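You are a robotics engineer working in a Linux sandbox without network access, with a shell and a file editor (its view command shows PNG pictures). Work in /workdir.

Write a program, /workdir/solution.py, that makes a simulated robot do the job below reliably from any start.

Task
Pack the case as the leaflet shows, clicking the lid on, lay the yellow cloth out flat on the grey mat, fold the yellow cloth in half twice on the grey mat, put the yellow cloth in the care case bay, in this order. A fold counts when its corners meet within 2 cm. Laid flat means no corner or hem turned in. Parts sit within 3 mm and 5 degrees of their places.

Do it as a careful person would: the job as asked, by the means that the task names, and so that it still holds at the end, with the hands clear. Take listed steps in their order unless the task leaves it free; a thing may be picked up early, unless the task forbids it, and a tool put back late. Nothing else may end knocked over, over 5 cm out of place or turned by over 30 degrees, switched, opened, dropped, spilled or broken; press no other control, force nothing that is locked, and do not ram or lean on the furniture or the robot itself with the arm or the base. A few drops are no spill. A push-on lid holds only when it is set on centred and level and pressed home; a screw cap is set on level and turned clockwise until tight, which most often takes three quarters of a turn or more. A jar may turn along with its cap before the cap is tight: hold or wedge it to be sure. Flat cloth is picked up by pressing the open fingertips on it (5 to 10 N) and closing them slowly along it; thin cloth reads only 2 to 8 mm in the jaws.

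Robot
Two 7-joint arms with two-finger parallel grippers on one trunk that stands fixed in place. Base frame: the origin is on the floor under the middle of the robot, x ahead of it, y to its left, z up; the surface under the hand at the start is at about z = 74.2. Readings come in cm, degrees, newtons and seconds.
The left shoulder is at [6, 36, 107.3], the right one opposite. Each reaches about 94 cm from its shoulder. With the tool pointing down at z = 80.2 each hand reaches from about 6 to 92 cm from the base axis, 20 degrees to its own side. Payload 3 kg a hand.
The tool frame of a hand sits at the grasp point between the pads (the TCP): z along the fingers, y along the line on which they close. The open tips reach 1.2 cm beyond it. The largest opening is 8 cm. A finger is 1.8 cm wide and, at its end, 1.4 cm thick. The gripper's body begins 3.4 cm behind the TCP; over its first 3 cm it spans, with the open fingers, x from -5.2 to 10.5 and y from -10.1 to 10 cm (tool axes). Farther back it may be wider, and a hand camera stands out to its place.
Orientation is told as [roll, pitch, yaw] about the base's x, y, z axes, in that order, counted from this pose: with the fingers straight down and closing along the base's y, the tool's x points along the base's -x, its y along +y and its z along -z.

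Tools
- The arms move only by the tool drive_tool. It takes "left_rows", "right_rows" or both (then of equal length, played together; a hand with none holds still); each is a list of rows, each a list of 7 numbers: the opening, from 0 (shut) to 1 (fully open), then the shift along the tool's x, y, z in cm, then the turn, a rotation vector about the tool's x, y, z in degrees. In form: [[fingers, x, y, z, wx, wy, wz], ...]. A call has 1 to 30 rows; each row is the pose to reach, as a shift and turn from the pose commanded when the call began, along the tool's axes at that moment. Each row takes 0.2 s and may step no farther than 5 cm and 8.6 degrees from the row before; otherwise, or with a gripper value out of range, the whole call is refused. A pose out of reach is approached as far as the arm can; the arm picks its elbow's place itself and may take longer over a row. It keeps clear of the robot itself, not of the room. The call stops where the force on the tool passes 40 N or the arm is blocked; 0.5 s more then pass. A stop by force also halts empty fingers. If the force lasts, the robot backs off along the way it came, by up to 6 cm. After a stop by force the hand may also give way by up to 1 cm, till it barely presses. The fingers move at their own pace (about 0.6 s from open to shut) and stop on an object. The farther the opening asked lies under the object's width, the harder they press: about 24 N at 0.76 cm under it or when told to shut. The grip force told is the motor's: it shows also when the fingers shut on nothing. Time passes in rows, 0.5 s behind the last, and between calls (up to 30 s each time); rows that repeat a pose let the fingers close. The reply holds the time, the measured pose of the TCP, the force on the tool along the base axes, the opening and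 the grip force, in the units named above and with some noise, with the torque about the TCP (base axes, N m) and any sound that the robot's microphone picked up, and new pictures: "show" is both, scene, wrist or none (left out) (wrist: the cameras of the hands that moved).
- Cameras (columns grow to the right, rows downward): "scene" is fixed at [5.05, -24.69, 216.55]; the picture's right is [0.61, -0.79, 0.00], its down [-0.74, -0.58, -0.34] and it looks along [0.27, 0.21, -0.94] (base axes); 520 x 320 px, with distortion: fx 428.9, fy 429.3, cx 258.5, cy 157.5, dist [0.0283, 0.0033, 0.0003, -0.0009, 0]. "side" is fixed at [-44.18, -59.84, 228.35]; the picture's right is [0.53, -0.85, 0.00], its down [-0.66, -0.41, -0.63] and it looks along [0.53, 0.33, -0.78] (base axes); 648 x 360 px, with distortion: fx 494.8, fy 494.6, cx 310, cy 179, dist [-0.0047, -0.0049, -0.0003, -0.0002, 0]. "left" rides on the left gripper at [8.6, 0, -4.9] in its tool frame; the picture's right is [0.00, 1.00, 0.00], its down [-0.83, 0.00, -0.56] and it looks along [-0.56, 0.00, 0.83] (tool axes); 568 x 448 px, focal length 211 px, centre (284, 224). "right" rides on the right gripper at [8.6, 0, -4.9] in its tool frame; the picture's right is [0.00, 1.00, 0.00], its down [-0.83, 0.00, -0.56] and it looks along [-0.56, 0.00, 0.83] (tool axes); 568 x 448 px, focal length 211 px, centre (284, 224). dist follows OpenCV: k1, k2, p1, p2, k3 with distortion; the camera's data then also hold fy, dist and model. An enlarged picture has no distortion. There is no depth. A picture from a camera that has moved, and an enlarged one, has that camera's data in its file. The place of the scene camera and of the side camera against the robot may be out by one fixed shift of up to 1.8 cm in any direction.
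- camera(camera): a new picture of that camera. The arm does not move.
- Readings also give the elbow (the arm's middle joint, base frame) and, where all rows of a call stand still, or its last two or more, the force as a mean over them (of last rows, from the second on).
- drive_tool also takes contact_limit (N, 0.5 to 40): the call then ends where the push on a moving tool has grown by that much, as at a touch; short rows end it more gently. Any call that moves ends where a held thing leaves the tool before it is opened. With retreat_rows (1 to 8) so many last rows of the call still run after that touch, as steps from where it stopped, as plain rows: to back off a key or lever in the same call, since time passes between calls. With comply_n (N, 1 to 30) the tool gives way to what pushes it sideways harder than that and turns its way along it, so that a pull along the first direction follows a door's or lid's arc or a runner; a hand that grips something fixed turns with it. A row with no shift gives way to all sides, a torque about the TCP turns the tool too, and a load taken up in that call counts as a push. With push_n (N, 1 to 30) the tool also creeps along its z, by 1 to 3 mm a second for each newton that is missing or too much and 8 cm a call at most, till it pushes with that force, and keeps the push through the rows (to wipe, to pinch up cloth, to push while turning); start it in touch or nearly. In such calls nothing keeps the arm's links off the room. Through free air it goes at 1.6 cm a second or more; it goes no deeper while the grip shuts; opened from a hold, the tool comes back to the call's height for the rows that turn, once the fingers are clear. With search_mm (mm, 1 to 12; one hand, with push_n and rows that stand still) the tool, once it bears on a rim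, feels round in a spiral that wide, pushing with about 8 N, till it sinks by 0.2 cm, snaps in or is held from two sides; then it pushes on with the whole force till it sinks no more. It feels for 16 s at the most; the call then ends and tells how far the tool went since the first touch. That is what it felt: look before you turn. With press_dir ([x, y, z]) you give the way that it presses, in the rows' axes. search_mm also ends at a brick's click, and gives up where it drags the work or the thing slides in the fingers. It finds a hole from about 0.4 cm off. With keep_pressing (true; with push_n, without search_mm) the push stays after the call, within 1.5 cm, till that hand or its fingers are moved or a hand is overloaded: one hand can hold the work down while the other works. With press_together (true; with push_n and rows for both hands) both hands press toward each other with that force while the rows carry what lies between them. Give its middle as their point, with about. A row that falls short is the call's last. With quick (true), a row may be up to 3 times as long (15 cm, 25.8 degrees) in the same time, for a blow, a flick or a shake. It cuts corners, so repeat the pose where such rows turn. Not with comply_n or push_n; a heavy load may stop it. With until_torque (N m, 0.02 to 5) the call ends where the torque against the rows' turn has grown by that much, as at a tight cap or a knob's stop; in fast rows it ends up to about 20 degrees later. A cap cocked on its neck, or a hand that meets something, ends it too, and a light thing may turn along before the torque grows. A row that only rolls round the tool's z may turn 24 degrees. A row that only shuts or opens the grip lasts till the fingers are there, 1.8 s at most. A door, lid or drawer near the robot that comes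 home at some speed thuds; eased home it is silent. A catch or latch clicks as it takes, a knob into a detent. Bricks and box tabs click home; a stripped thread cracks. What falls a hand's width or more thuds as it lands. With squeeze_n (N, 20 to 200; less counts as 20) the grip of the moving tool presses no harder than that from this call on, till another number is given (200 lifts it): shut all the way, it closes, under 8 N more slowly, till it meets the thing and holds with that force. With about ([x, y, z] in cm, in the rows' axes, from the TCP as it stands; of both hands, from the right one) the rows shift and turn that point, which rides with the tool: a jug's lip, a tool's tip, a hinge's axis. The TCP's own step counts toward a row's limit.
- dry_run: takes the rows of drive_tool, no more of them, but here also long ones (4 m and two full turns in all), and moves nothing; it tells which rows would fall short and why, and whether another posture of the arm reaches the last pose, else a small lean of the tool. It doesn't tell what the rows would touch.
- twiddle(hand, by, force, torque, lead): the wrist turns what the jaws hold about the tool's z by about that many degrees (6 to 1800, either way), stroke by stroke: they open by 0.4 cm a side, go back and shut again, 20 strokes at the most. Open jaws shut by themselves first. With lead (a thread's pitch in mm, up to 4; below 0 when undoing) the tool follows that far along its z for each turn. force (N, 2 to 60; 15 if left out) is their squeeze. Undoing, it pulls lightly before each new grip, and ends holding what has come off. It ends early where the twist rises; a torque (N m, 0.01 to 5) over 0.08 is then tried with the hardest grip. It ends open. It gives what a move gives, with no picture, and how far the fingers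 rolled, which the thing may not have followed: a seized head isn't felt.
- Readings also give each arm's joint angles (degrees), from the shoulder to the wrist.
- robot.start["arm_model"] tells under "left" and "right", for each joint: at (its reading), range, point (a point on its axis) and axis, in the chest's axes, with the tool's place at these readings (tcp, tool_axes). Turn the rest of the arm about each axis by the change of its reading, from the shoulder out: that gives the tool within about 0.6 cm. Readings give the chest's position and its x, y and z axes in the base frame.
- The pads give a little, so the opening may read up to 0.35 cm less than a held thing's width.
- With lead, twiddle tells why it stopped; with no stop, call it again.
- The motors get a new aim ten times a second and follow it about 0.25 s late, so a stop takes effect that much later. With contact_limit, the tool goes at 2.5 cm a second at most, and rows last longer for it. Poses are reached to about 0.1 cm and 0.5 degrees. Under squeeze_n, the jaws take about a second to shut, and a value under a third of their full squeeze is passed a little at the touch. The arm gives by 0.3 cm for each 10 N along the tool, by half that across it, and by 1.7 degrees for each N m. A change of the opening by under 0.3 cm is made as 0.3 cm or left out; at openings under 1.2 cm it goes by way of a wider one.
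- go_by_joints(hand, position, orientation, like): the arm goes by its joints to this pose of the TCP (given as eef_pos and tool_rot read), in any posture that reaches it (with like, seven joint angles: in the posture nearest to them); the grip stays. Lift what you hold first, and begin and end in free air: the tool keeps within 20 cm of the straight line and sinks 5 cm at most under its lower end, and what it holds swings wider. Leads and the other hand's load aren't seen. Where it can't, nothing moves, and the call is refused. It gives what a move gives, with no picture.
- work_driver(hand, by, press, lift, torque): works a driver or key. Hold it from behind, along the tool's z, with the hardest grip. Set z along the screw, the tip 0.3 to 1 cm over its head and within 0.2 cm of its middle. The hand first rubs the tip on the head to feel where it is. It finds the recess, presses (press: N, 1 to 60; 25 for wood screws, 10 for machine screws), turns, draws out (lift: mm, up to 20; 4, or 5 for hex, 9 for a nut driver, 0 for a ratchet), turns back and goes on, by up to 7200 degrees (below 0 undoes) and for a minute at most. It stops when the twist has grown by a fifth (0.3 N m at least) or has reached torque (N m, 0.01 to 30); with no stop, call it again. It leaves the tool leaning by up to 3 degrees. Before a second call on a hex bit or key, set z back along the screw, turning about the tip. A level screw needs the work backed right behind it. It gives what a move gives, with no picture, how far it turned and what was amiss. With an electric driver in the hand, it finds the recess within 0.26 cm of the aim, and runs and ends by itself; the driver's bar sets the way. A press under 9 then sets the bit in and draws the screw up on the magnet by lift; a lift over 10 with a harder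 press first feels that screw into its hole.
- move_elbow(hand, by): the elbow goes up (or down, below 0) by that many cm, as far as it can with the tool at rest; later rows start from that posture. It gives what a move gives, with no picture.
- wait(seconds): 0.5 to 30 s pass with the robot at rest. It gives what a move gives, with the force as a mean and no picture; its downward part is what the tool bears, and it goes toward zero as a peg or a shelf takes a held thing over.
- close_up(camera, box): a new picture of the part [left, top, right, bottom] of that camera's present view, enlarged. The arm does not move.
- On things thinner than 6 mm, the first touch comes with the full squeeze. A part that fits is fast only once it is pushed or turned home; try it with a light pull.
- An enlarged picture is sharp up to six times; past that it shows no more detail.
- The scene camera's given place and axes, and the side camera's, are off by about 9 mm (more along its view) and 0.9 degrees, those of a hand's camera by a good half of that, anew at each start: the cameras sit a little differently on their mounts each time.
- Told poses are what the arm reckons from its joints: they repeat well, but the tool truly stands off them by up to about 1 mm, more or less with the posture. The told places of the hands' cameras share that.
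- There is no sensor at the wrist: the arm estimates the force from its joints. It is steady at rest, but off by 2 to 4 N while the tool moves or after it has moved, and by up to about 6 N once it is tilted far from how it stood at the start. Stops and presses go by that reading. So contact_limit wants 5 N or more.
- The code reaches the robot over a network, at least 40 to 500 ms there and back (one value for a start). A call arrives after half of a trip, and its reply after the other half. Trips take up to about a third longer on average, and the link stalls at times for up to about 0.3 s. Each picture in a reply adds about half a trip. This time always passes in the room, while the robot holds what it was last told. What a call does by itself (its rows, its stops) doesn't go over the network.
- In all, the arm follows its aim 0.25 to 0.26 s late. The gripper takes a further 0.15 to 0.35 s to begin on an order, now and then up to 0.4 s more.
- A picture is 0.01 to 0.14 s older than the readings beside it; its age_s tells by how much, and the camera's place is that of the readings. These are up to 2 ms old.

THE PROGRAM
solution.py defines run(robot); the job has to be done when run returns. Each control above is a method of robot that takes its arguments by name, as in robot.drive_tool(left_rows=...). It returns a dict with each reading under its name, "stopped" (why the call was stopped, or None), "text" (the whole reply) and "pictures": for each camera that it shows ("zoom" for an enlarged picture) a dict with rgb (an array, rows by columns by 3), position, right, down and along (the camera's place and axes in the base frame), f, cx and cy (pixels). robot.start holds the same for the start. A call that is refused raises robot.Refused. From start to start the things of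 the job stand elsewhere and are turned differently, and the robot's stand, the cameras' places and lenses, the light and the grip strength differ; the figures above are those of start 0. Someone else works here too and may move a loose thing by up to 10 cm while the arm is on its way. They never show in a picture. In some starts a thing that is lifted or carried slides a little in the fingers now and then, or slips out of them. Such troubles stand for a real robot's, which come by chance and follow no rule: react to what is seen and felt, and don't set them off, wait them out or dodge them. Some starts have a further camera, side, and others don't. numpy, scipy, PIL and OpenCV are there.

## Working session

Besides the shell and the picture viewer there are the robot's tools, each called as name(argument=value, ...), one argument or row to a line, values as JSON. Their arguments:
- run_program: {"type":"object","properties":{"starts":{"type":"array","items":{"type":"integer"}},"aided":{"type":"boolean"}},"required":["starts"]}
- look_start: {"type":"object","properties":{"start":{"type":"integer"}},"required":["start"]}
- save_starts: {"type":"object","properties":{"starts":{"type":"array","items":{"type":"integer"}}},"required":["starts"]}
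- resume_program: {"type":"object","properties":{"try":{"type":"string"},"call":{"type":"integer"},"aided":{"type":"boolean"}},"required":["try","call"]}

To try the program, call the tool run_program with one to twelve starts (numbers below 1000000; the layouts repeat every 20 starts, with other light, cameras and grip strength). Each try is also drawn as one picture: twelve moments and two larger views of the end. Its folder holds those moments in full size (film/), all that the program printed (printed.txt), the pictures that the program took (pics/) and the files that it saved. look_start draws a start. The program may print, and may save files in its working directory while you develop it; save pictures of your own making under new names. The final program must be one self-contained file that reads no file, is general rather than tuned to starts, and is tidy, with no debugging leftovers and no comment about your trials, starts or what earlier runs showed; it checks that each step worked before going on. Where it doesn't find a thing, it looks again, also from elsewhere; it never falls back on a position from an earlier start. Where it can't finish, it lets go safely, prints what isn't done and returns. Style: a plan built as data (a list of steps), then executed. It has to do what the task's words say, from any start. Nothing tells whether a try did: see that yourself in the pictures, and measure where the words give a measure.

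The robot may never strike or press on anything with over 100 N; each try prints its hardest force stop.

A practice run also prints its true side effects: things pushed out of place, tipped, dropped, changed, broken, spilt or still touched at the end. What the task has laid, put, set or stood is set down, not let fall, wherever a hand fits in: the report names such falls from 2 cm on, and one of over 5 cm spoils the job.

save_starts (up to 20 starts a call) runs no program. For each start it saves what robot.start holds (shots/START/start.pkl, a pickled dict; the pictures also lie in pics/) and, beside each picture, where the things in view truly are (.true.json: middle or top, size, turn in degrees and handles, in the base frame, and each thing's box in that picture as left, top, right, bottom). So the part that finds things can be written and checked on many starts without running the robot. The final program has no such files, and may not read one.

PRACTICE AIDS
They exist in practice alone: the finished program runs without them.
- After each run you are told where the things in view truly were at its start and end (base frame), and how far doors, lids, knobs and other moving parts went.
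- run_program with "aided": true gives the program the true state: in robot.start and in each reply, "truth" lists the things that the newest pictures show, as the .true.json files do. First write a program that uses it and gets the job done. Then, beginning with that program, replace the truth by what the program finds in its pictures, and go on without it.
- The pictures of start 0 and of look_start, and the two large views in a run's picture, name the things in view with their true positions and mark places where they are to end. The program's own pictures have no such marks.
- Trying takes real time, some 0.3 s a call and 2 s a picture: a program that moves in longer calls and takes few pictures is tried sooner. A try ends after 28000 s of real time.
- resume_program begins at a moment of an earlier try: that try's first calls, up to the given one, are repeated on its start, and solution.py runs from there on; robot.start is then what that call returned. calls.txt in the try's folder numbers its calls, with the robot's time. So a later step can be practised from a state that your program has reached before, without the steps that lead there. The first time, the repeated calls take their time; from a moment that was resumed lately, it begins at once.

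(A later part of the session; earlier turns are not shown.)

```bash
cd /workdir && cat src/s30_cloth.py src/s40_rig.py
```

```text
# ---------------------------------------------------------------- the cloth as pictures show it

def yellowness(tones):
    """From 0 to 1: how far a colour lies from the table's, the mat's and the case's toward the cloth's."""
    return np.clip((-tones[..., 2] - 0.30) / 0.3, 0, 1) * (tones[..., 1] > 0.05) * (tones[..., 1] < 0.36)


def cloth_places(pictures, centre, z):
    """Places at height z, half a cm apart, of the largest patch that is yellow in all these pictures."""
    grid = Grid(centre, 50, 2)
    votes = np.array([grid.view(p, z, yellowness(p.tones()).astype(np.float32)) for p in pictures])
    yellow = (np.nan_to_num(votes, nan=1).min(0) > 0.5) & np.isfinite(votes).any(0)
    labels, count = ndimage.label(ndimage.binary_opening(yellow))
    if not count:
        return np.zeros((0, 2))
    return grid.places()[labels == 1 + np.argmax(np.bincount(labels.ravel())[1:])]


@dataclass
class Tip:
    """A point of the cloth's outline: the way into the cloth, the angle there, and how crooked its two sides are."""
    xy: np.ndarray
    inward: np.ndarray
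    angle: float
    crooked: float

    @property
    def flaw(self):
        """Under 1 for what looks like a corner of the cloth lying open."""
        return max(abs(self.angle - 89) / 13, self.crooked / 0.3)


class Outline:
    """The cloth's outline at height z, as places 0.2 cm apart, counterclockwise."""
    STEP = 0.2

    def __init__(self, picture, centre, z, half=30.0):
        self.grid = Grid(centre, half, 10)
        yellow = self.grid.view(picture, z, yellowness(picture.tones()).astype(np.float32))
        labels, count = ndimage.label(ndimage.binary_opening(np.nan_to_num(yellow) > 0.5, iterations=2))
        if (labels > 0).sum() < 30 * self.grid.density ** 2:
            raise Trouble("the cloth is not in the picture")
        self.mask = ndimage.binary_fill_holes(labels == 1 + np.argmax(np.bincount(labels.ravel())[1:]))
        self.area = self.mask.sum() / self.grid.density ** 2
        self.centre = self.grid.places(ndimage.center_of_mass(self.mask))
        unseen = np.isnan(yellow)
        unseen[[0, -1]] = unseen[:, [0, -1]] = True
        self.whole = not (ndimage.binary_dilation(self.mask, iterations=4) & unseen).any()
        contour = max(cv2.findContours(self.mask.astype(np.uint8), cv2.RETR_EXTERNAL, cv2.CHAIN_APPROX_NONE)[0], key=len)
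        points = ndimage.gaussian_filter1d(self.grid.places(contour[:, 0, ::-1]), 1.5, axis=0, mode="wrap")
        if np.sum(points[:, 0] * np.roll(points[:, 1], -1) - points[:, 1] * np.roll(points[:, 0], -1)) < 0:
            points = points[::-1]
        run = np.r_[0, np.cumsum(np.linalg.norm(points - np.roll(points, -1, 0), axis=1))]
        marks = np.arange(0, run[-1], self.STEP)
        self.points = np.stack([np.interp(marks, run[:-1], column, period=run[-1]) for column in points.T], 1)

    def stretch(self, index, start, end):
        """The outline from `start` to `end` cm beyond this point."""
        return self.points[(index + np.arange(round(start / self.STEP), round(end / self.STEP) + 1)) % len(self.points)]

    def nearest(self, xy):
        return int(np.argmin(np.linalg.norm(self.points - xy, axis=1)))

    def tip(self, index, side=4.0):
        sides = [self.stretch(index, -side, -0.8)[::-1], self.stretch(index, 0.8, side)]
        ways = [unit(np.polyfit(np.arange(len(points)), points, 1)[0]) for points in sides]
        crooked = max(np.ptp(points @ left_of(way)) for points, way in zip(sides, ways))
        angle = (bearing(ways[0]) - bearing(ways[1])) % 360
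        return Tip(self.points[index], heading(bearing(ways[1]) + angle / 2), angle, crooked)

    def edge(self, xy, half=3.5):
        """The point of the outline's straightened course next to xy, and the way into the cloth there."""
        points = self.stretch(self.nearest(xy), -half, half)
        way, middle = unit(np.polyfit(np.arange(len(points)), points, 1)[0]), points.mean(0)
        return middle + way * ((xy - middle) @ way), left_of(way)

    def box(self):
        """The middle and the direction of the smallest rectangle around the outline."""
        middle, _, yaw = cv2.minAreaRect(self.points.astype(np.float32))
        return Frame(np.array(middle), wrap(yaw, 90.0))

    def size(self):
        """The sides of that rectangle, along x and along y."""
        return np.ptp(self.box().local(self.points), axis=0)

    def apex(self, corner):
        """Where the two hems that run toward this corner would meet."""
        index = self.nearest(corner.xy)
        lines = [self.edge(self.stretch(index, way, way)[0], 2.0) for way in (-5.5, 5.5)]
        return np.linalg.lstsq([inward for _, inward in lines], [point @ inward for point, inward in lines], rcond=0.1)[0]

    def corners(self):
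        """The outermost points toward near right, far right, far left and near left, taking the outline as a box."""
        yaw = self.box().yaw
        return [self.tip(int(np.argmax(self.points @ heading(yaw + slant)))) for slant in (-135, -45, 45, 135)]

    def bend(self, first, second):
        """How far the outline strays from the straight line on its way from one tip to the next."""
        start = self.nearest(first.xy)
        points = self.stretch(start, 0, (self.nearest(second.xy) - start) % len(self.points) * self.STEP)
        return float(np.abs((points - first.xy) @ left_of(unit(second.xy - first.xy))).max())

    def tips(self):
        """The points where the outline turns sharply."""
        reach = round(2.0 / self.STEP)
        before, after = self.points - np.roll(self.points, reach, 0), np.roll(self.points, -reach, 0) - self.points
        turning = np.degrees(np.arctan2(before[:, 0] * after[:, 1] - before[:, 1] * after[:, 0], (before * after).sum(1)))
        sharp = (turning > 35) & (turning == ndimage.maximum_filter1d(turning, 2 * reach + 1, mode="wrap"))
        return [self.tip(index) for index in np.flatnonzero(sharp)]


def bared_width(picture, hem, inward, z):
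    """How much of the lower layer shows beside the upper one's hem, a faint line; None if there is no such line."""
    step = 0.025
    along, into = np.arange(-4.0, 4.0, step), np.arange(-0.6, 2.6, step)
    points = at(hem + along[:, None, None] * left_of(inward) + into[:, None] * inward, z)
    yellow = np.nan_to_num(picture.colours(points, yellowness(picture.tones()).astype(np.float32)))
    depth = into - into[0] - ndimage.gaussian_filter1d((1 - yellow).sum(1) * step, 4)[:, None]
    bright = np.log(np.nan_to_num(picture.colours(points)[..., :2].sum(-1), nan=200) + 1)
    sharp, soft = (ndimage.gaussian_filter(bright, (5, width), order=(0, 1)) for width in (0.9, 2.5))
    line = np.clip((sharp - soft) / (np.median(np.abs(sharp - soft)) + 1e-6), -3, 8) * (depth > 0.2)
    score, total = np.zeros(len(into)), np.zeros(len(into))
    for row, depths in zip(line[::8], depth[::8]):
        options = np.stack([np.roll(score, shift) - abs(shift) for shift in (-1, 0, 1)])
        score, total = options.max(0) + row, total[(np.arange(len(into)) + 1 - options.argmax(0)) % len(into)] + depths
    rows = len(line[::8])
    note("      line", score.max() / rows, total[np.argmax(score)] / rows)
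    return total[np.argmax(score)] / rows if score.max() > 2.8 * rows else None

# ---------------------------------------------------------------- the arms

TIP = 1.2                                       # the fingertips reach this far beyond the TCP
CAMERA_PLACE = np.array([8.6, 0.0, -4.9])       # in tool axes
CAMERA_AXES = np.array([[0.0, -0.83, -0.56], [1.0, 0.0, 0.0], [0.0, -0.56, 0.83]])
PICTURE_SIZE = np.array([568, 448])
FOCAL_LENGTH = 211.0
NEAREST, REACH = 31.5, 76.0                     # from the shoulder, on the level, with the fingers down
WRIST = 20.7                                    # from the TCP back to the wrist
SIDE = {"left": 1, "right": -1}
OTHER = {"left": "right", "right": "left"}


def pose(xy, z, yaw=0.0, pitch=0.0, roll=0.0):
    return np.array([xy[0], xy[1], z, yaw, pitch, roll], float)


def raised(place, z):
    return np.r_[place[:2], z, place[3:]]


class Rig:
    """Both arms and their cameras. A pose is [x, y, z, yaw, pitch, roll] of the TCP."""

    def __init__(self, robot):
        self.robot = robot
        self.state = robot.start
        chest = np.array(self.state["chest position"])
        self.shoulder = {h: (chest + self.state["arm_model"][h]["point"][1])[:2] for h in HANDS}
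        self.shoulder_height = chest[2]
        self.opening = {h: 8.0 for h in HANDS}
        self.mount = {h: np.zeros(6) for h in HANDS}
        self.grey = {h: np.full(3, 120.0) for h in HANDS}
        self.heard = []

    # readings

    def pose(self, hand):
        roll, pitch, yaw = self.state[hand + "_tool_rot"]
        position = self.state[hand + "_eef_pos"]
        return pose(position, position[2], self.wrist_yaw(hand, position, yaw), pitch, roll)

    def width(self, hand):
        return self.state[hand + "_width"]

    def force(self, hand):
        return np.array(self.state[hand + "_contact_force"])

    def stretch(self, hand, xy):
        return np.linalg.norm(np.asarray(xy)[..., :2] - self.shoulder[hand], axis=-1)

    def easy_yaw(self, hand, xy):
        """The yaw in the middle of the wrist's range."""
        return bearing(np.asarray(xy[:2]) - self.shoulder[hand]) - 45 * SIDE[hand]

    def wrist_yaw(self, hand, xy, yaw, period=360.0):
        """Of the yaws that equal this one up to `period`, the one nearest the middle of the wrist's range."""
        middle = self.easy_yaw(hand, xy)
        return middle + wrap(yaw - middle, period)

    def lean(self, hand, xy, yaw):
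        """The least pitch at which the hand reaches this place with this yaw; 90 if none does."""
        distance = self.stretch(hand, xy)
        shift = np.clip(distance, NEAREST, REACH) - distance
        outward = heading(yaw) @ unit(np.asarray(xy[:2]) - self.shoulder[hand])
        return float(np.degrees(np.arcsin(shift / WRIST / outward))) if abs(shift) < WRIST * abs(outward) else 90.0 * bool(shift)

    # moves

    def play(self, tracks, **options):
        """Drives the hands through these poses, one per row. Returns why it stopped early, or None."""
        base = {hand: self.pose(hand) for hand in tracks}
        done, total = 0, len(next(iter(tracks.values())))
        while done < total:
            count = min(30, total - done)
            for hand, track in tracks.items():
                turned = np.linalg.norm(np.array(track[done:done + count])[:, 3:] - base[hand][3:], axis=1)
                count = min(count, max(1, int(np.argmax(np.r_[turned, np.inf] > 120))))
            rows = {}
            for hand, track in tracks.items():
                axes = attitude(*base[hand][3:])
                rows[hand + "_rows"] = [
                    [self.opening[hand] / 8, *((p[:3] - base[hand][:3]) @ axes).tolist(),
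                     *Rotation.from_matrix(axes.T @ attitude(*p[3:])).as_rotvec(degrees=True).tolist()]
                    for p in track[done:done + count]]
                base[hand] = track[done + count - 1]
            self.state = self.robot.drive_tool(**rows, **options)
            if self.state.get("heard"):
                self.heard.append(str(self.state["heard"]))
            short = [key for key in self.state if "out of reach" in key]
            if self.state["stopped"] or short:
                return self.state["stopped"] or short[0]
            done += count
        return None

    def move(self, paths, step=4.0, rest=0, smooth=False, **options):
        """Moves the hands together through their waypoints, by at most `step` cm a row, and rests for some rows."""
        paths = {hand: np.vstack([self.pose(hand), path]) for hand, path in paths.items()}
        legs = np.max([np.maximum(np.linalg.norm(np.diff(path[:, :3], axis=0), axis=1) / step,
                                  np.linalg.norm(np.diff(path[:, 3:], axis=0), axis=1) / 7.0)
                       for path in paths.values()], 0)
        if smooth:
            marks = np.r_[0, np.cumsum(legs + 1e-6)]
            ramp = np.arange(1, np.ceil(marks[-1]) + 4)
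            pace = np.minimum(1, np.minimum(ramp, ramp[::-1]) / 4)
            times = np.cumsum(pace) / pace.sum() * marks[-1]
        else:
            marks = np.r_[0, np.cumsum(np.maximum(1, np.ceil(legs - 0.02)))]
            times = np.arange(1, marks[-1] + 1)
        times = np.r_[times, [marks[-1]] * rest]
        return self.play({hand: np.stack([np.interp(times, marks, column) for column in path.T], 1)
                          for hand, path in paths.items()}, **options)

    def go(self, hand, *path, **options):
        return self.move({hand: path}, **options)

    def unwind(self, hand, target):
        """Goes by the joints to a pose in free air, into the posture with the elbow up."""
        azimuth = bearing(target[:2] - self.shoulder[hand])
        like = [-SIDE[hand] * azimuth, 0, 0, 125, 0, 55, SIDE[hand] * (target[3] - azimuth)]
        try:
            self.state = self.robot.go_by_joints(hand=hand, position=target[:3].tolist(),
                                                 orientation=target[:2:-1].tolist(), like=like)
        except self.robot.Refused:
            pass

    def twisted(self, hand):
        return abs(self.state[hand + "_joint angles"][4]) > 60

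    def settle(self, hand, target, tolerance=0.035):
        """Takes out what is left of the way to `target`."""
        for _ in range(3):
            gap = target - self.pose(hand)
            if np.linalg.norm(gap[:2]) < tolerance and abs(gap[2]) < 0.1 and np.abs(gap[4:]).max() < 0.35:
                break
            self.go(hand, target, rest=1)

    def set_opening(self, hands, opening, **options):
        for hand in hands:
            self.opening[hand] = float(np.clip(opening, 0, 8))
        return self.play({hand: [self.pose(hand)] * 2 for hand in hands}, **options)

    def close_along(self, hands, openings, **options):
        """Takes the fingers through these openings, one per row."""
        for hand in hands:
            self.opening[hand] = openings[-1]
        rows = [[float(opening) / 8] + [0.0] * 6 for opening in openings]
        self.state = self.robot.drive_tool(**{hand + "_rows": rows for hand in hands}, **options)

    def lower(self, hand, z, step=0.25, limit=5.0):
        """Goes straight down to z, and tells whether something stopped it first."""
        return self.go(hand, raised(self.pose(hand), z), step=step, contact_limit=limit) is not None

    # cameras

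    @staticmethod
    def viewpoint(target, distance, yaw, pitch, straight_down=False):
        """The pose that has the camera this far from `target`: facing it, or right above it."""
        tool = attitude(yaw, pitch)
        position = np.asarray(target) - tool @ CAMERA_PLACE + distance * (UP if straight_down else -tool @ CAMERA_AXES[:, 2])
        return pose(position, position[2], yaw, pitch)

    def look(self, hand, target=None, radius=None):
        """A picture, enlarged around `target` if one is given, with the hand itself blanked."""
        place = self.pose(hand)
        tool = attitude(*place[3:])
        if target is None:
            data = self.robot.camera(camera=hand)["pictures"][hand]
        else:
            offset = ((np.asarray(target) - place[:3]) @ tool - CAMERA_PLACE) @ CAMERA_AXES
            depth = max(offset[2], 1.0)
            half = PICTURE_SIZE / PICTURE_SIZE[1] * np.clip(radius * FOCAL_LENGTH / depth, 38, PICTURE_SIZE[1] / 2)
            middle = np.clip(PICTURE_SIZE / 2 + FOCAL_LENGTH * offset[:2] / depth, half, PICTURE_SIZE - half)
            box = np.clip(np.r_[middle - half, middle + half].round(), 0, np.tile(PICTURE_SIZE, 2))
            data = self.robot.close_up(camera=hand, box=box.astype(int).tolist())["pictures"]["zoom"]
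        picture = Picture(data, self.mount[hand], self.grey[hand])
        gap = self.width(hand) / 2
        margin = 0.8 if self.mount[hand].any() else 5.0
        for side in (1, -1):
            finger = np.r_[box_corners((-0.95, 0.95), (side * gap, side * (gap + 1.45)), (TIP, -1.0)),
                           box_corners((-1.1, 1.1), (side * (gap + 0.3), side * (gap + 2.8)), (-3.2, -4.4))]
            picture.hide(finger @ tool.T + place[:3], margin)
        picture.hide(box_corners((-3.2, 3.2), (-10.1, 10.1), (-3.4, -5.0)) @ tool.T + place[:3], margin)
        return picture
```

```bash
cd /workdir && cat src/s60_cloth_hands.py src/s70_spread.py
```

```text
# ---------------------------------------------------------------- the job: handling cloth

CLOTH_SIDE = 29.4
GATHER = 5.0  # opening from which the fingers gather flat cloth


def tilted(place, axis, degrees):
    """The pose leant about a level axis through the TCP."""
    axes = turn(degrees * at(axis, 0.0)) @ attitude(*place[3:])
    roll, pitch, yaw = Rotation.from_matrix(axes @ attitude()).as_euler("xyz", degrees=True)
    return pose(place, place[2], place[3] + wrap(yaw - place[3]), pitch, roll)


class Draper:
    """Looks at the cloth, and pinches, slides, carries and lays it."""

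    def __init__(self, bench):
        self.bench, self.rig = bench, bench.rig
        self.last_seen = None

    # looking

    def outline_from(self, hand, centre, height, radius, yaw=0.0, pitch=24.0):
        bench = self.bench
        picture = bench.view(hand, at(centre, bench.table), height, yaw, pitch, radius, straight_down=True)
        outline = Outline(picture, centre, bench.floor_at(centre) + 0.2, radius + 10)
        shown(picture, outline)
        return outline

    def survey(self, radius=26.0):
        """The cloth's whole outline, from right above it."""
        bench = self.bench
        others = [bench.mat.world(2.0, left) for left in (30, 0, -28)]
        centre = others.pop(0) if self.last_seen is None else self.last_seen
        outline = None
        for attempt in range(7):
            hand = "left" if centre[1] > bench.mat.origin[1] + 12 else "right"
            try:
                outline = self.outline_from(hand, centre, 42, radius, -40 * SIDE[hand] * (attempt // 2 % 2))
            except Trouble:
                if not others:
                    break
                centre = others.pop(0)
            else:
                if outline.whole and np.linalg.norm(outline.centre - centre) < 7:
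                    break
                centre = outline.centre
            radius = 36.0
        if outline is None:
            raise Trouble("the cloth was not found")
        self.last_seen = outline.centre
        return outline

    # poses

    def aloft(self, hand, xy, height, yaw, splay=0.0):
        """The pose this high over the mat, as upright as the arm's reach allows, or splayed to the hand's own side."""
        z = self.bench.mat_top + height
        place = tilted(pose(xy, z, yaw), (-SIDE[hand], 0.0), splay)
        wrist = place[:3] - WRIST * attitude(*place[3:])[:, 2]
        outward = wrist[:2] - self.rig.shoulder[hand]
        distance = np.linalg.norm(outward)
        reach = np.sqrt((REACH + 1) ** 2 - max(wrist[2] - self.rig.shoulder_height, 12) ** 2)
        lean = np.arcsin(np.clip((np.clip(distance, NEAREST, reach) - distance) / WRIST, -0.8, 0.8))
        return tilted(place, left_of(unit(outward)), np.degrees(lean))

    def touching(self, hand, xy, yaw, pitch=None):
        """The pose with both fingertips on the surface at xy; by default as upright as the arm's reach allows."""
        pitch = np.clip(self.rig.lean(hand, xy, yaw), -30, 35) if pitch is None else pitch
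        slant = np.radians(pitch)
        return pose(xy, self.bench.floor_at(xy) + TIP * np.cos(slant) + 0.9 * abs(np.sin(slant)), yaw, pitch)

    def can_touch(self, hand, xy, yaw):
        """Whether the hand gets there, clear of the case's walls and of the parts in it."""
        bench, rig = self.bench, self.rig
        here = Frame(np.asarray(xy[:2]), yaw)
        ahead, aside = np.abs(here.local(bench.case_walls())).T
        near = [min(gap_to_box(here.local(foot), part.radius, (-3.6, 3.6), (-10.1, 10.1)),
                    gap_to_box(here.local(foot), part.radius, (-10.5, 5.2), (-3.5, 3.5)))
                for part, foot in bench.feet.items() if foot[2] + part.height > bench.floor_at(xy) + 4.2]
        return (-30 < rig.lean(hand, xy, yaw) < 35 and abs(yaw - rig.easy_yaw(hand, xy)) < 150 and min(near, default=9) > 0.2
                and not np.any((ahead < 1.5) & (aside < GATHER / 2 + 2.2)))

    # handling

    def press(self, touches, opening):
        """Sets the fingertips down in these poses, lightly."""
        bench, rig = self.bench, self.rig
        hovers = {hand: raised(touch, bench.table + 12) for hand, touch in touches.items()}
        for hand, hover in hovers.items():
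            rig.opening[hand] = opening
            if np.abs(rig.pose(hand) - hover)[[0, 1, 3]].max() > 8:
                if len(touches) == 1:
                    bench.give_room(hand, hover)
                bench.fly(hand, hover + np.r_[0, 8 * SIDE[hand] * (len(touches) - 1), 0, 0, 0, 0])
        rig.move({hand: [raised(touch, rig.pose(hand)[2]), raised(touch, touch[2] + 1.8)] for hand, touch in touches.items()})
        rig.move({hand: [raised(touch, touch[2] + 0.35)] for hand, touch in touches.items()}, step=0.3, rest=1, contact_limit=8)
        rig.play({hand: [rig.pose(hand)] * 5 for hand in touches}, push_n=4)
        note("press", *[(hand[0], touch[[0, 1, 3, 4]], (rig.pose(hand) - touch)[:3], rig.force(hand)[2]) for hand, touch in touches.items()])

    def rise(self, hands, by, **options):
        self.rig.move({hand: [raised(self.rig.pose(hand), self.rig.pose(hand)[2] + by)] for hand in hands}, **options)

    def holds(self):
        """Whether the cloth is still in all hands that had it."""
        lost = {hand for hand in self.bench.holding if self.rig.width(hand) < 0.08}
        if lost:
            note("CLOTH LOST", lost, [self.rig.pose(hand)[:3] for hand in lost])
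            self.rig.set_opening(lost, 2.0)
        self.bench.holding -= lost
        return not lost

    def pinch(self, touches, opening=GATHER, astride=False):
        """Presses the open fingertips on the cloth and closes them along it. True if all these hands then hold it.

        Fingers that stand `astride` the cloth close just over the ground instead, and take all its layers.
        """
        rig = self.rig
        self.press(touches, opening)
        openings = [*np.linspace(opening, 1.3, 7), 1.3, 1.3]
        if astride:
            self.rise(touches, 0.14)
            rig.close_along(touches, openings)
        else:
            rig.close_along(touches, openings, push_n=7)
        for hand in touches:
            rig.opening[hand] = 0.0
        self.rise(touches, 0.0 if astride else 0.12, rest=4)
        self.rise(touches, 0.8, step=1.0, rest=2)
        rig.play({hand: [rig.pose(hand)] * 2 for hand in touches})
        note("pinch", [(hand, rig.width(hand)) for hand in touches]); cloth_note("   pinched")
        self.bench.holding |= set(touches)
        return self.holds()

    def slide(self, touches, ends, opening=0.0, push=5):
        """Presses the fingertips on the cloth and draws its top layer along to these places."""
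        rig = self.rig
        self.press(touches, opening)
        for _ in range(2):
            if not rig.move({hand: [np.r_[ends[hand], rig.pose(hand)[2:]]] for hand in touches}, step=0.7, rest=1, push_n=push):
                break
        self.rise(touches, 6.0, step=2.5)

    def carry(self, *stations, step=3.0):
        """Takes the hands that hold the cloth through these stations. False once one of them has lost it."""
        for station in stations:
            for _ in range(3):
                stopped = self.rig.move({hand: [place] for hand, place in station.items()}, step=step, smooth=True, rest=1)
                if not self.holds():
                    return False
                if not stopped:
                    break
        return True

    def drape(self, station, length, drag=3.0, low=TIP + 1.0):
        """Lets the cloth hang, and lays it down trailing behind the hands.

        `station(short, height)` gives the hands' poses that far short of where they end.
        `length` is how far the cloth hangs below the TCP.
        """
        run = length - 2.2 + drag
        if not self.carry(station(run, length + 3.5)):
            return False
        self.rig.play({hand: [self.rig.pose(hand)] * 3 for hand in self.bench.holding})
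        cloth_note("   hung"); note("   ", [(self.rig.width(h), self.rig.force(h)) for h in self.bench.holding])
        return self.carry(station(run - 2.0, length), station(4.0, low + 3.0), station(0.0, low), step=2.5)

    def release(self, hands=None, opening=4.0):
        hands = list(self.bench.holding if hands is None else hands)
        if hands:
            self.rig.set_opening(hands, opening)
            self.bench.holding -= set(hands)
            self.rise(hands, 8.0, step=2.0)

# ---------------------------------------------------------------- the job: laying the cloth out flat

INSET = 2.4  # how far from its tip a corner is pinched
# Ways to pinch a corner: (inset, opening, turn of the jaws from closing along the diagonal).
PINCHES = ((INSET, GATHER, 0.0), (3.4, 4.6, -90.0), (3.0, 4.4, -45.0))


class Spreader:
    """Opens the cloth up and lays it out on the mat.

    Cloth that is drawn over the table trails its farthest corner, flat and alone. That gives one corner;
    held there and near the opposite one, it trails a neighbouring one. Held by two neighbours, it is laid out and smoothed.
    """

    def __init__(self, draper):
        self.draper, self.bench, self.rig = draper, draper.bench, draper.rig
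        self.chance = np.random.default_rng(0)
        self.setbacks = 0
        self.twist = {}  # hand -> its yaw less the bearing in which the held corner points

    @property
    def middle(self):
        """Where the middle of the flat cloth belongs: on the mat, a little away from the case."""
        return self.bench.mat.world(0.0, 1.2)

    @property
    def open_ground(self):
        """A place beside the case and before the leaflet that both hands reach well."""
        x, y = self.bench.mat.origin
        return np.array([np.clip(50, x - 10, x + 4), np.clip(-2, y + 10, y + 20)])

    # judging

    def lies_flat(self, outline):
        """Whether the outline is a square on the mat, with whole corners and straight hems."""
        corners = outline.corners()
        pairs = list(zip(corners, corners[1:] + corners[:1]))
        sides = [np.linalg.norm(a.xy - b.xy) for a, b in pairs]
        bends = [outline.bend(a, b) for a, b in pairs]
        out = np.abs(self.bench.mat.local([corner.xy for corner in corners])).max()
        note("flat?", outline.area, np.array(sides), np.array([c.flaw for c in corners]), np.array(bends), out)
        return (outline.whole and outline.area > 0.975 * CLOTH_SIDE ** 2 and min(sides) > CLOTH_SIDE - 1.2
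                and max(corner.flaw for corner in corners) < 1 and max(bends) < 0.9 and out < MAT_SIDE / 2 - 0.3)

    @staticmethod
    def hems(outline):
        """For the near hem (-1) and the far one (1): its flaw, and its corner for each hand."""
        near_right, far_right, far_left, near_left = outline.corners()
        flaws, corners = {}, {}
        for way, right, left in ((-1, near_right, near_left), (1, far_right, far_left)):
            across = left.xy - right.xy
            flaws[way] = max(right.flaw, left.flaw, (CLOTH_SIDE - np.linalg.norm(across)) / 2.5, abs(bearing(across) - 90) / 30)
            corners[way] = {"left": left, "right": right}
        return flaws, corners

    # steps

    def pinches(self, hand, tip, outward):
        """The ways in which the hand can pinch a tip that points along the bearing `outward`: (pose, opening)."""
        ways = []
        for inset, opening, swing in PINCHES:
            xy = tip - inset * heading(outward)
            yaws = self.rig.wrist_yaw(hand, xy, outward + SIDE[hand] * (swing + np.array([-90, 90])))
            ways += [(self.draper.touching(hand, xy, yaw), opening) for yaw in yaws if self.draper.can_touch(hand, xy, yaw)][:1]
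        return ways

    def take(self, hand, tip, outward):
        """Pinches the cloth by a tip. Flat cloth may slide under a finger, so the jaws are turned for another go."""
        for touch, opening in self.pinches(hand, tip, outward):
            self.twist[hand] = touch[3] - outward
            note("   take", hand, wrap(self.twist[hand]), true_corner(tip))
            if self.draper.pinch({hand: touch}, opening):
                return True
        return False

    def take_likeliest_corner(self, outline):
        """Pinches the tip of the heap that looks most like a corner, with the left hand if that reaches it."""
        tips = [(min(tip.flaw, 3.0), tip.xy, bearing(-tip.inward)) for tip in outline.tips()] + [(4.0, outline.centre, 0.0)]
        choices = [(flaw + self.chance.uniform(0, self.setbacks) + 10 * (hand == "right"), hand, xy, outward)
                   for flaw, xy, outward in tips for hand in HANDS if self.pinches(hand, xy, outward)]
        if not choices:
            raise Trouble("the cloth lies out of reach")
        return self.take(*min(choices, key=lambda choice: choice[0])[1:])

    def yaw_for(self, hand, xy, outward):
        """The yaw at which the held corner points along the bearing `outward`, or else against it."""
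        yaw = self.rig.wrist_yaw(hand, xy, outward + self.twist[hand])
        return yaw if abs(yaw - self.rig.easy_yaw(hand, xy)) < 130 else self.rig.wrist_yaw(hand, xy, yaw, 180)

    def trail_out(self, hand):
        """Hangs the cloth from one hand and lays it along the open ground, toward the left."""
        draper = self.draper
        end = self.open_ground + [0, 24 if hand == "left" else 20]
        yaw = self.yaw_for(hand, end, 90.0) if hand == "left" else 60.0
        self.bench.give_room(hand, end)
        start = self.rig.pose(hand)
        draper.last_seen = start[:2]
        if not draper.carry({hand: draper.aloft(hand, start[:2], max(start[2] - self.bench.mat_top, 30), start[3])}):
            return False
        draper.last_seen = self.open_ground + [0, 10]
        return (draper.drape(lambda short, height: {hand: draper.aloft(hand, end - [0, short], height, yaw)}, 40, 5, 4.0)
                and draper.carry({hand: draper.aloft(hand, end - [0, 2.5], 3.0, yaw)}))

    @staticmethod
    def trailing_corner(outline, way):
        """The point that reaches farthest along the bearing `way`, and the bearing in which it points."""
        tip = outline.tip(int(np.argmax(outline.points @ heading(way))))
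        note("trailing", tip.xy, tip.angle, tip.crooked, true_corner(tip.xy))
        return tip.xy, way + np.clip(wrap(bearing(-tip.inward) - way), -50, 50)

    def look_behind(self, expected, yaw):
        """The outline of the trailing end, as the free right hand sees it; None if there is no cloth."""
        try:
            return self.draper.outline_from("right", expected, 27, 17, yaw)
        except Trouble:
            return None

    def take_across(self):
        """With the cloth in one hand: gets a corner into the left hand, and a hem near the opposite corner into the right."""
        draper, rig = self.draper, self.rig
        for _ in range(4):
            hand, = self.bench.holding
            if not self.trail_out(hand):
                return False
            outline = self.look_behind(self.open_ground - [0, 11], 30) if hand == "left" else None
            if outline:
                corner, outward = self.trailing_corner(outline, -90)
                note("   length", np.linalg.norm(corner - rig.pose("left")[:2]))
                if np.linalg.norm(corner - rig.pose("left")[:2]) > 28.7:
                    hems = [outline.edge(outline.stretch(outline.nearest(corner), way, way)[0], 2.5) for way in (-6.5, 6.5)]
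                    hem, inward = max(hems, key=lambda side: side[1][1])
                    outward += wrap(bearing(-inward) - outward) / 2
                    return self.take("right", hem + 1.6 * inward + INSET * heading(outward), outward)
            draper.release()
            if not self.take("left", *self.trailing_corner(draper.survey(), -90)):
                return False
        return False

    def take_neighbour(self):
        """Lays the cloth down toward the robot, and moves the right hand's hold to the corner that then trails."""
        draper, rig = self.draper, self.rig
        span = np.linalg.norm((rig.pose("left") - rig.pose("right"))[:2]) + 0.5
        end = np.array([max(self.bench.mat.origin[0] - 16, 33), self.open_ground[1]])
        if not self.lay(end, -1, span, 25.0, 3.0, 0.0):
            return False
        draper.release(["right"])
        if not draper.carry({"left": draper.aloft("left", rig.pose("left")[:2] + [1.0, -1.0], 2.5, rig.pose("left")[3])}):
            return False
        outline = self.look_behind(end + [19, -3], 45)
        if not outline:
            return False
        corner, outward = self.trailing_corner(outline, 0)
        note("   apart", np.linalg.norm(corner - rig.pose("left")[:2]))
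        return np.linalg.norm(corner - rig.pose("left")[:2]) > 21 and self.take("right", corner, outward)

    def lay(self, end, way, span, length, drag, toe):
        """Hangs the cloth between both hands and lays it down along x, the hands ending on either side of `end`.

        `toe` is how far the held corners point ahead rather than sideways.
        """
        draper, rig = self.draper, self.rig
        ends = {hand: end + [0, SIDE[hand] * span / 2] for hand in HANDS}
        yaws = {hand: self.yaw_for(hand, ends[hand], SIDE[hand] * (90 - toe * way)) for hand in HANDS}

        def station(short, height):
            return {hand: draper.aloft(hand, ends[hand] - [way * short, 0], height, yaws[hand]) for hand in HANDS}

        draper.last_seen = end - [way * length / 2, 0]
        middle, across = (rig.pose("left") + rig.pose("right"))[:2] / 2, unit((rig.pose("left") - rig.pose("right"))[:2])
        lifted = {hand: draper.aloft(hand, middle + SIDE[hand] * span / 2 * across, 18, rig.pose(hand)[3]) for hand in HANDS}
        return draper.carry(lifted) and draper.drape(station, length, drag)

    def lay_out(self, way, span):
        """Lays the cloth, held by two neighbouring corners, out on the mat."""
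        return self.lay(self.middle + [13.0 if way > 0 else -13.5, 0], way, span, CLOTH_SIDE - 2.0, 4.5, 45.0)

    def open_up(self, outline):
        """From any heap to the cloth lying roughly open on the mat. False if a step fails."""
        return (self.take_likeliest_corner(outline) and self.take_across() and self.take_neighbour()
                and self.bench.holding == set(HANDS) and self.lay_out(1, 23.0))

    def lay_again(self, way, corners):
        """Takes the cloth by the corners of one hem and lays it out once more."""
        across = bearing(corners["left"].xy - corners["right"].xy) - 90
        if not all(self.take(hand, tip.xy, across + bearing([way, SIDE[hand]])) for hand, tip in corners.items()):
            return False
        return self.lay_out(way, max(np.linalg.norm((self.rig.pose("left") - self.rig.pose("right"))[:2]) - 0.5, 22.0))

    def smooth(self, way, corners, beyond):
        """Draws the corners of one hem apart, and to `beyond` past their places. The opposite hem unrolls behind."""
        inset = 1.9
        ends = {hand: self.middle + (CLOTH_SIDE / 2 - inset) * np.array([way, SIDE[hand]]) + [way * beyond, 0.3 * SIDE[hand]]
                for hand in HANDS}
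        starts = {hand: tip.xy - inset * np.array([way, SIDE[hand]]) for hand, tip in corners.items()}
        for hand in HANDS:
            ends[hand][0] = way * max(way * ends[hand][0], way * starts[hand][0] + 1.0)
        pitch = {hand: max((self.rig.lean(hand, xy[hand], 0.0) for xy in (starts, ends)), key=abs) for hand in HANDS}
        self.draper.slide({hand: self.draper.touching(hand, starts[hand], 0.0, pitch[hand]) for hand in HANDS}, ends)
        self.draper.last_seen = self.middle

    def iron(self, outline):
        """Sweeps corners that curl up outward, and presses them down. False if there is none."""
        draper, rig = self.draper, self.rig
        curled = [corner for corner in outline.corners() if np.linalg.norm(outline.apex(corner) - corner.xy) > 0.55]
        note("curl", np.array([np.linalg.norm(outline.apex(c) - c.xy) for c in outline.corners()]))
        for corner in curled:
            apex, outward = outline.apex(corner), unit(corner.xy - outline.centre)
            hand = "left" if outward[1] > 0 else "right"
            pitch = np.clip(rig.lean(hand, apex, 0.0), -30, 35)
            start, end = (draper.touching(hand, apex - inset * outward, 0.0, pitch) for inset in (5.0, 1.2))
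            rig.opening[hand] = 0.0
            self.bench.give_room(hand, start)
            self.bench.fly(hand, raised(start, self.bench.table + 5))
            rig.go(hand, raised(start, start[2] + 0.5), raised(end, end[2] + 0.5), step=0.8)
            rig.play({hand: [rig.pose(hand)] * 12}, push_n=5)
            draper.rise([hand], 6.0, step=2.5)
            cloth_note("   ironed")
        return bool(curled)

    def put_down(self):
        """After a step that failed: lays down what is still held, and lets go."""
        self.setbacks += 1
        if len(self.bench.holding) == 1 and self.rig.pose(*self.bench.holding)[2] > self.bench.table + 6:
            self.trail_out(*self.bench.holding)
        self.draper.release()

    def spread(self):
        """Lays the cloth out flat on the mat, and gives its outline."""
        draper = self.draper
        way, smoothed, ironed, laid_again = 1, 0, False, 0
        for _ in range(40):
            outline = draper.survey()
            cloth_note("spread")
            if self.lies_flat(outline) and smoothed > 1:
                if ironed or not self.iron(outline):
                    return outline
                ironed = True
                continue
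            flaws, corners = self.hems(outline)
            best = min(flaws, key=flaws.get)
            share = outline.area / CLOTH_SIDE ** 2
            placed = np.abs(outline.centre - self.middle).max() < 8 and abs(outline.box().yaw) < 20
            note("   hem", flaws[-1], flaws[1], share, smoothed, laid_again)
            if placed and share > 0.82 + 0.03 * smoothed and smoothed < 5:
                way = -way if smoothed else best if flaws[best] < 1.5 else way
                self.smooth(way, corners[way], 3.0 if flaws[-way] > 1 or not smoothed else 0.0)
                smoothed += 1
                continue
            smoothed, ironed = 0, False
            if flaws[best] < (3.0 if share > 0.8 else 1.2) and share > 0.6 and laid_again < 2:
                way, laid_again = best, laid_again + 1
                done = self.lay_again(way, corners[way])
            else:
                way, laid_again = 1, 0
                done = self.open_up(outline)
            if not done:
                note("step failed")
                self.put_down()
            draper.release()
        raise Trouble("the cloth could not be laid out flat")
```

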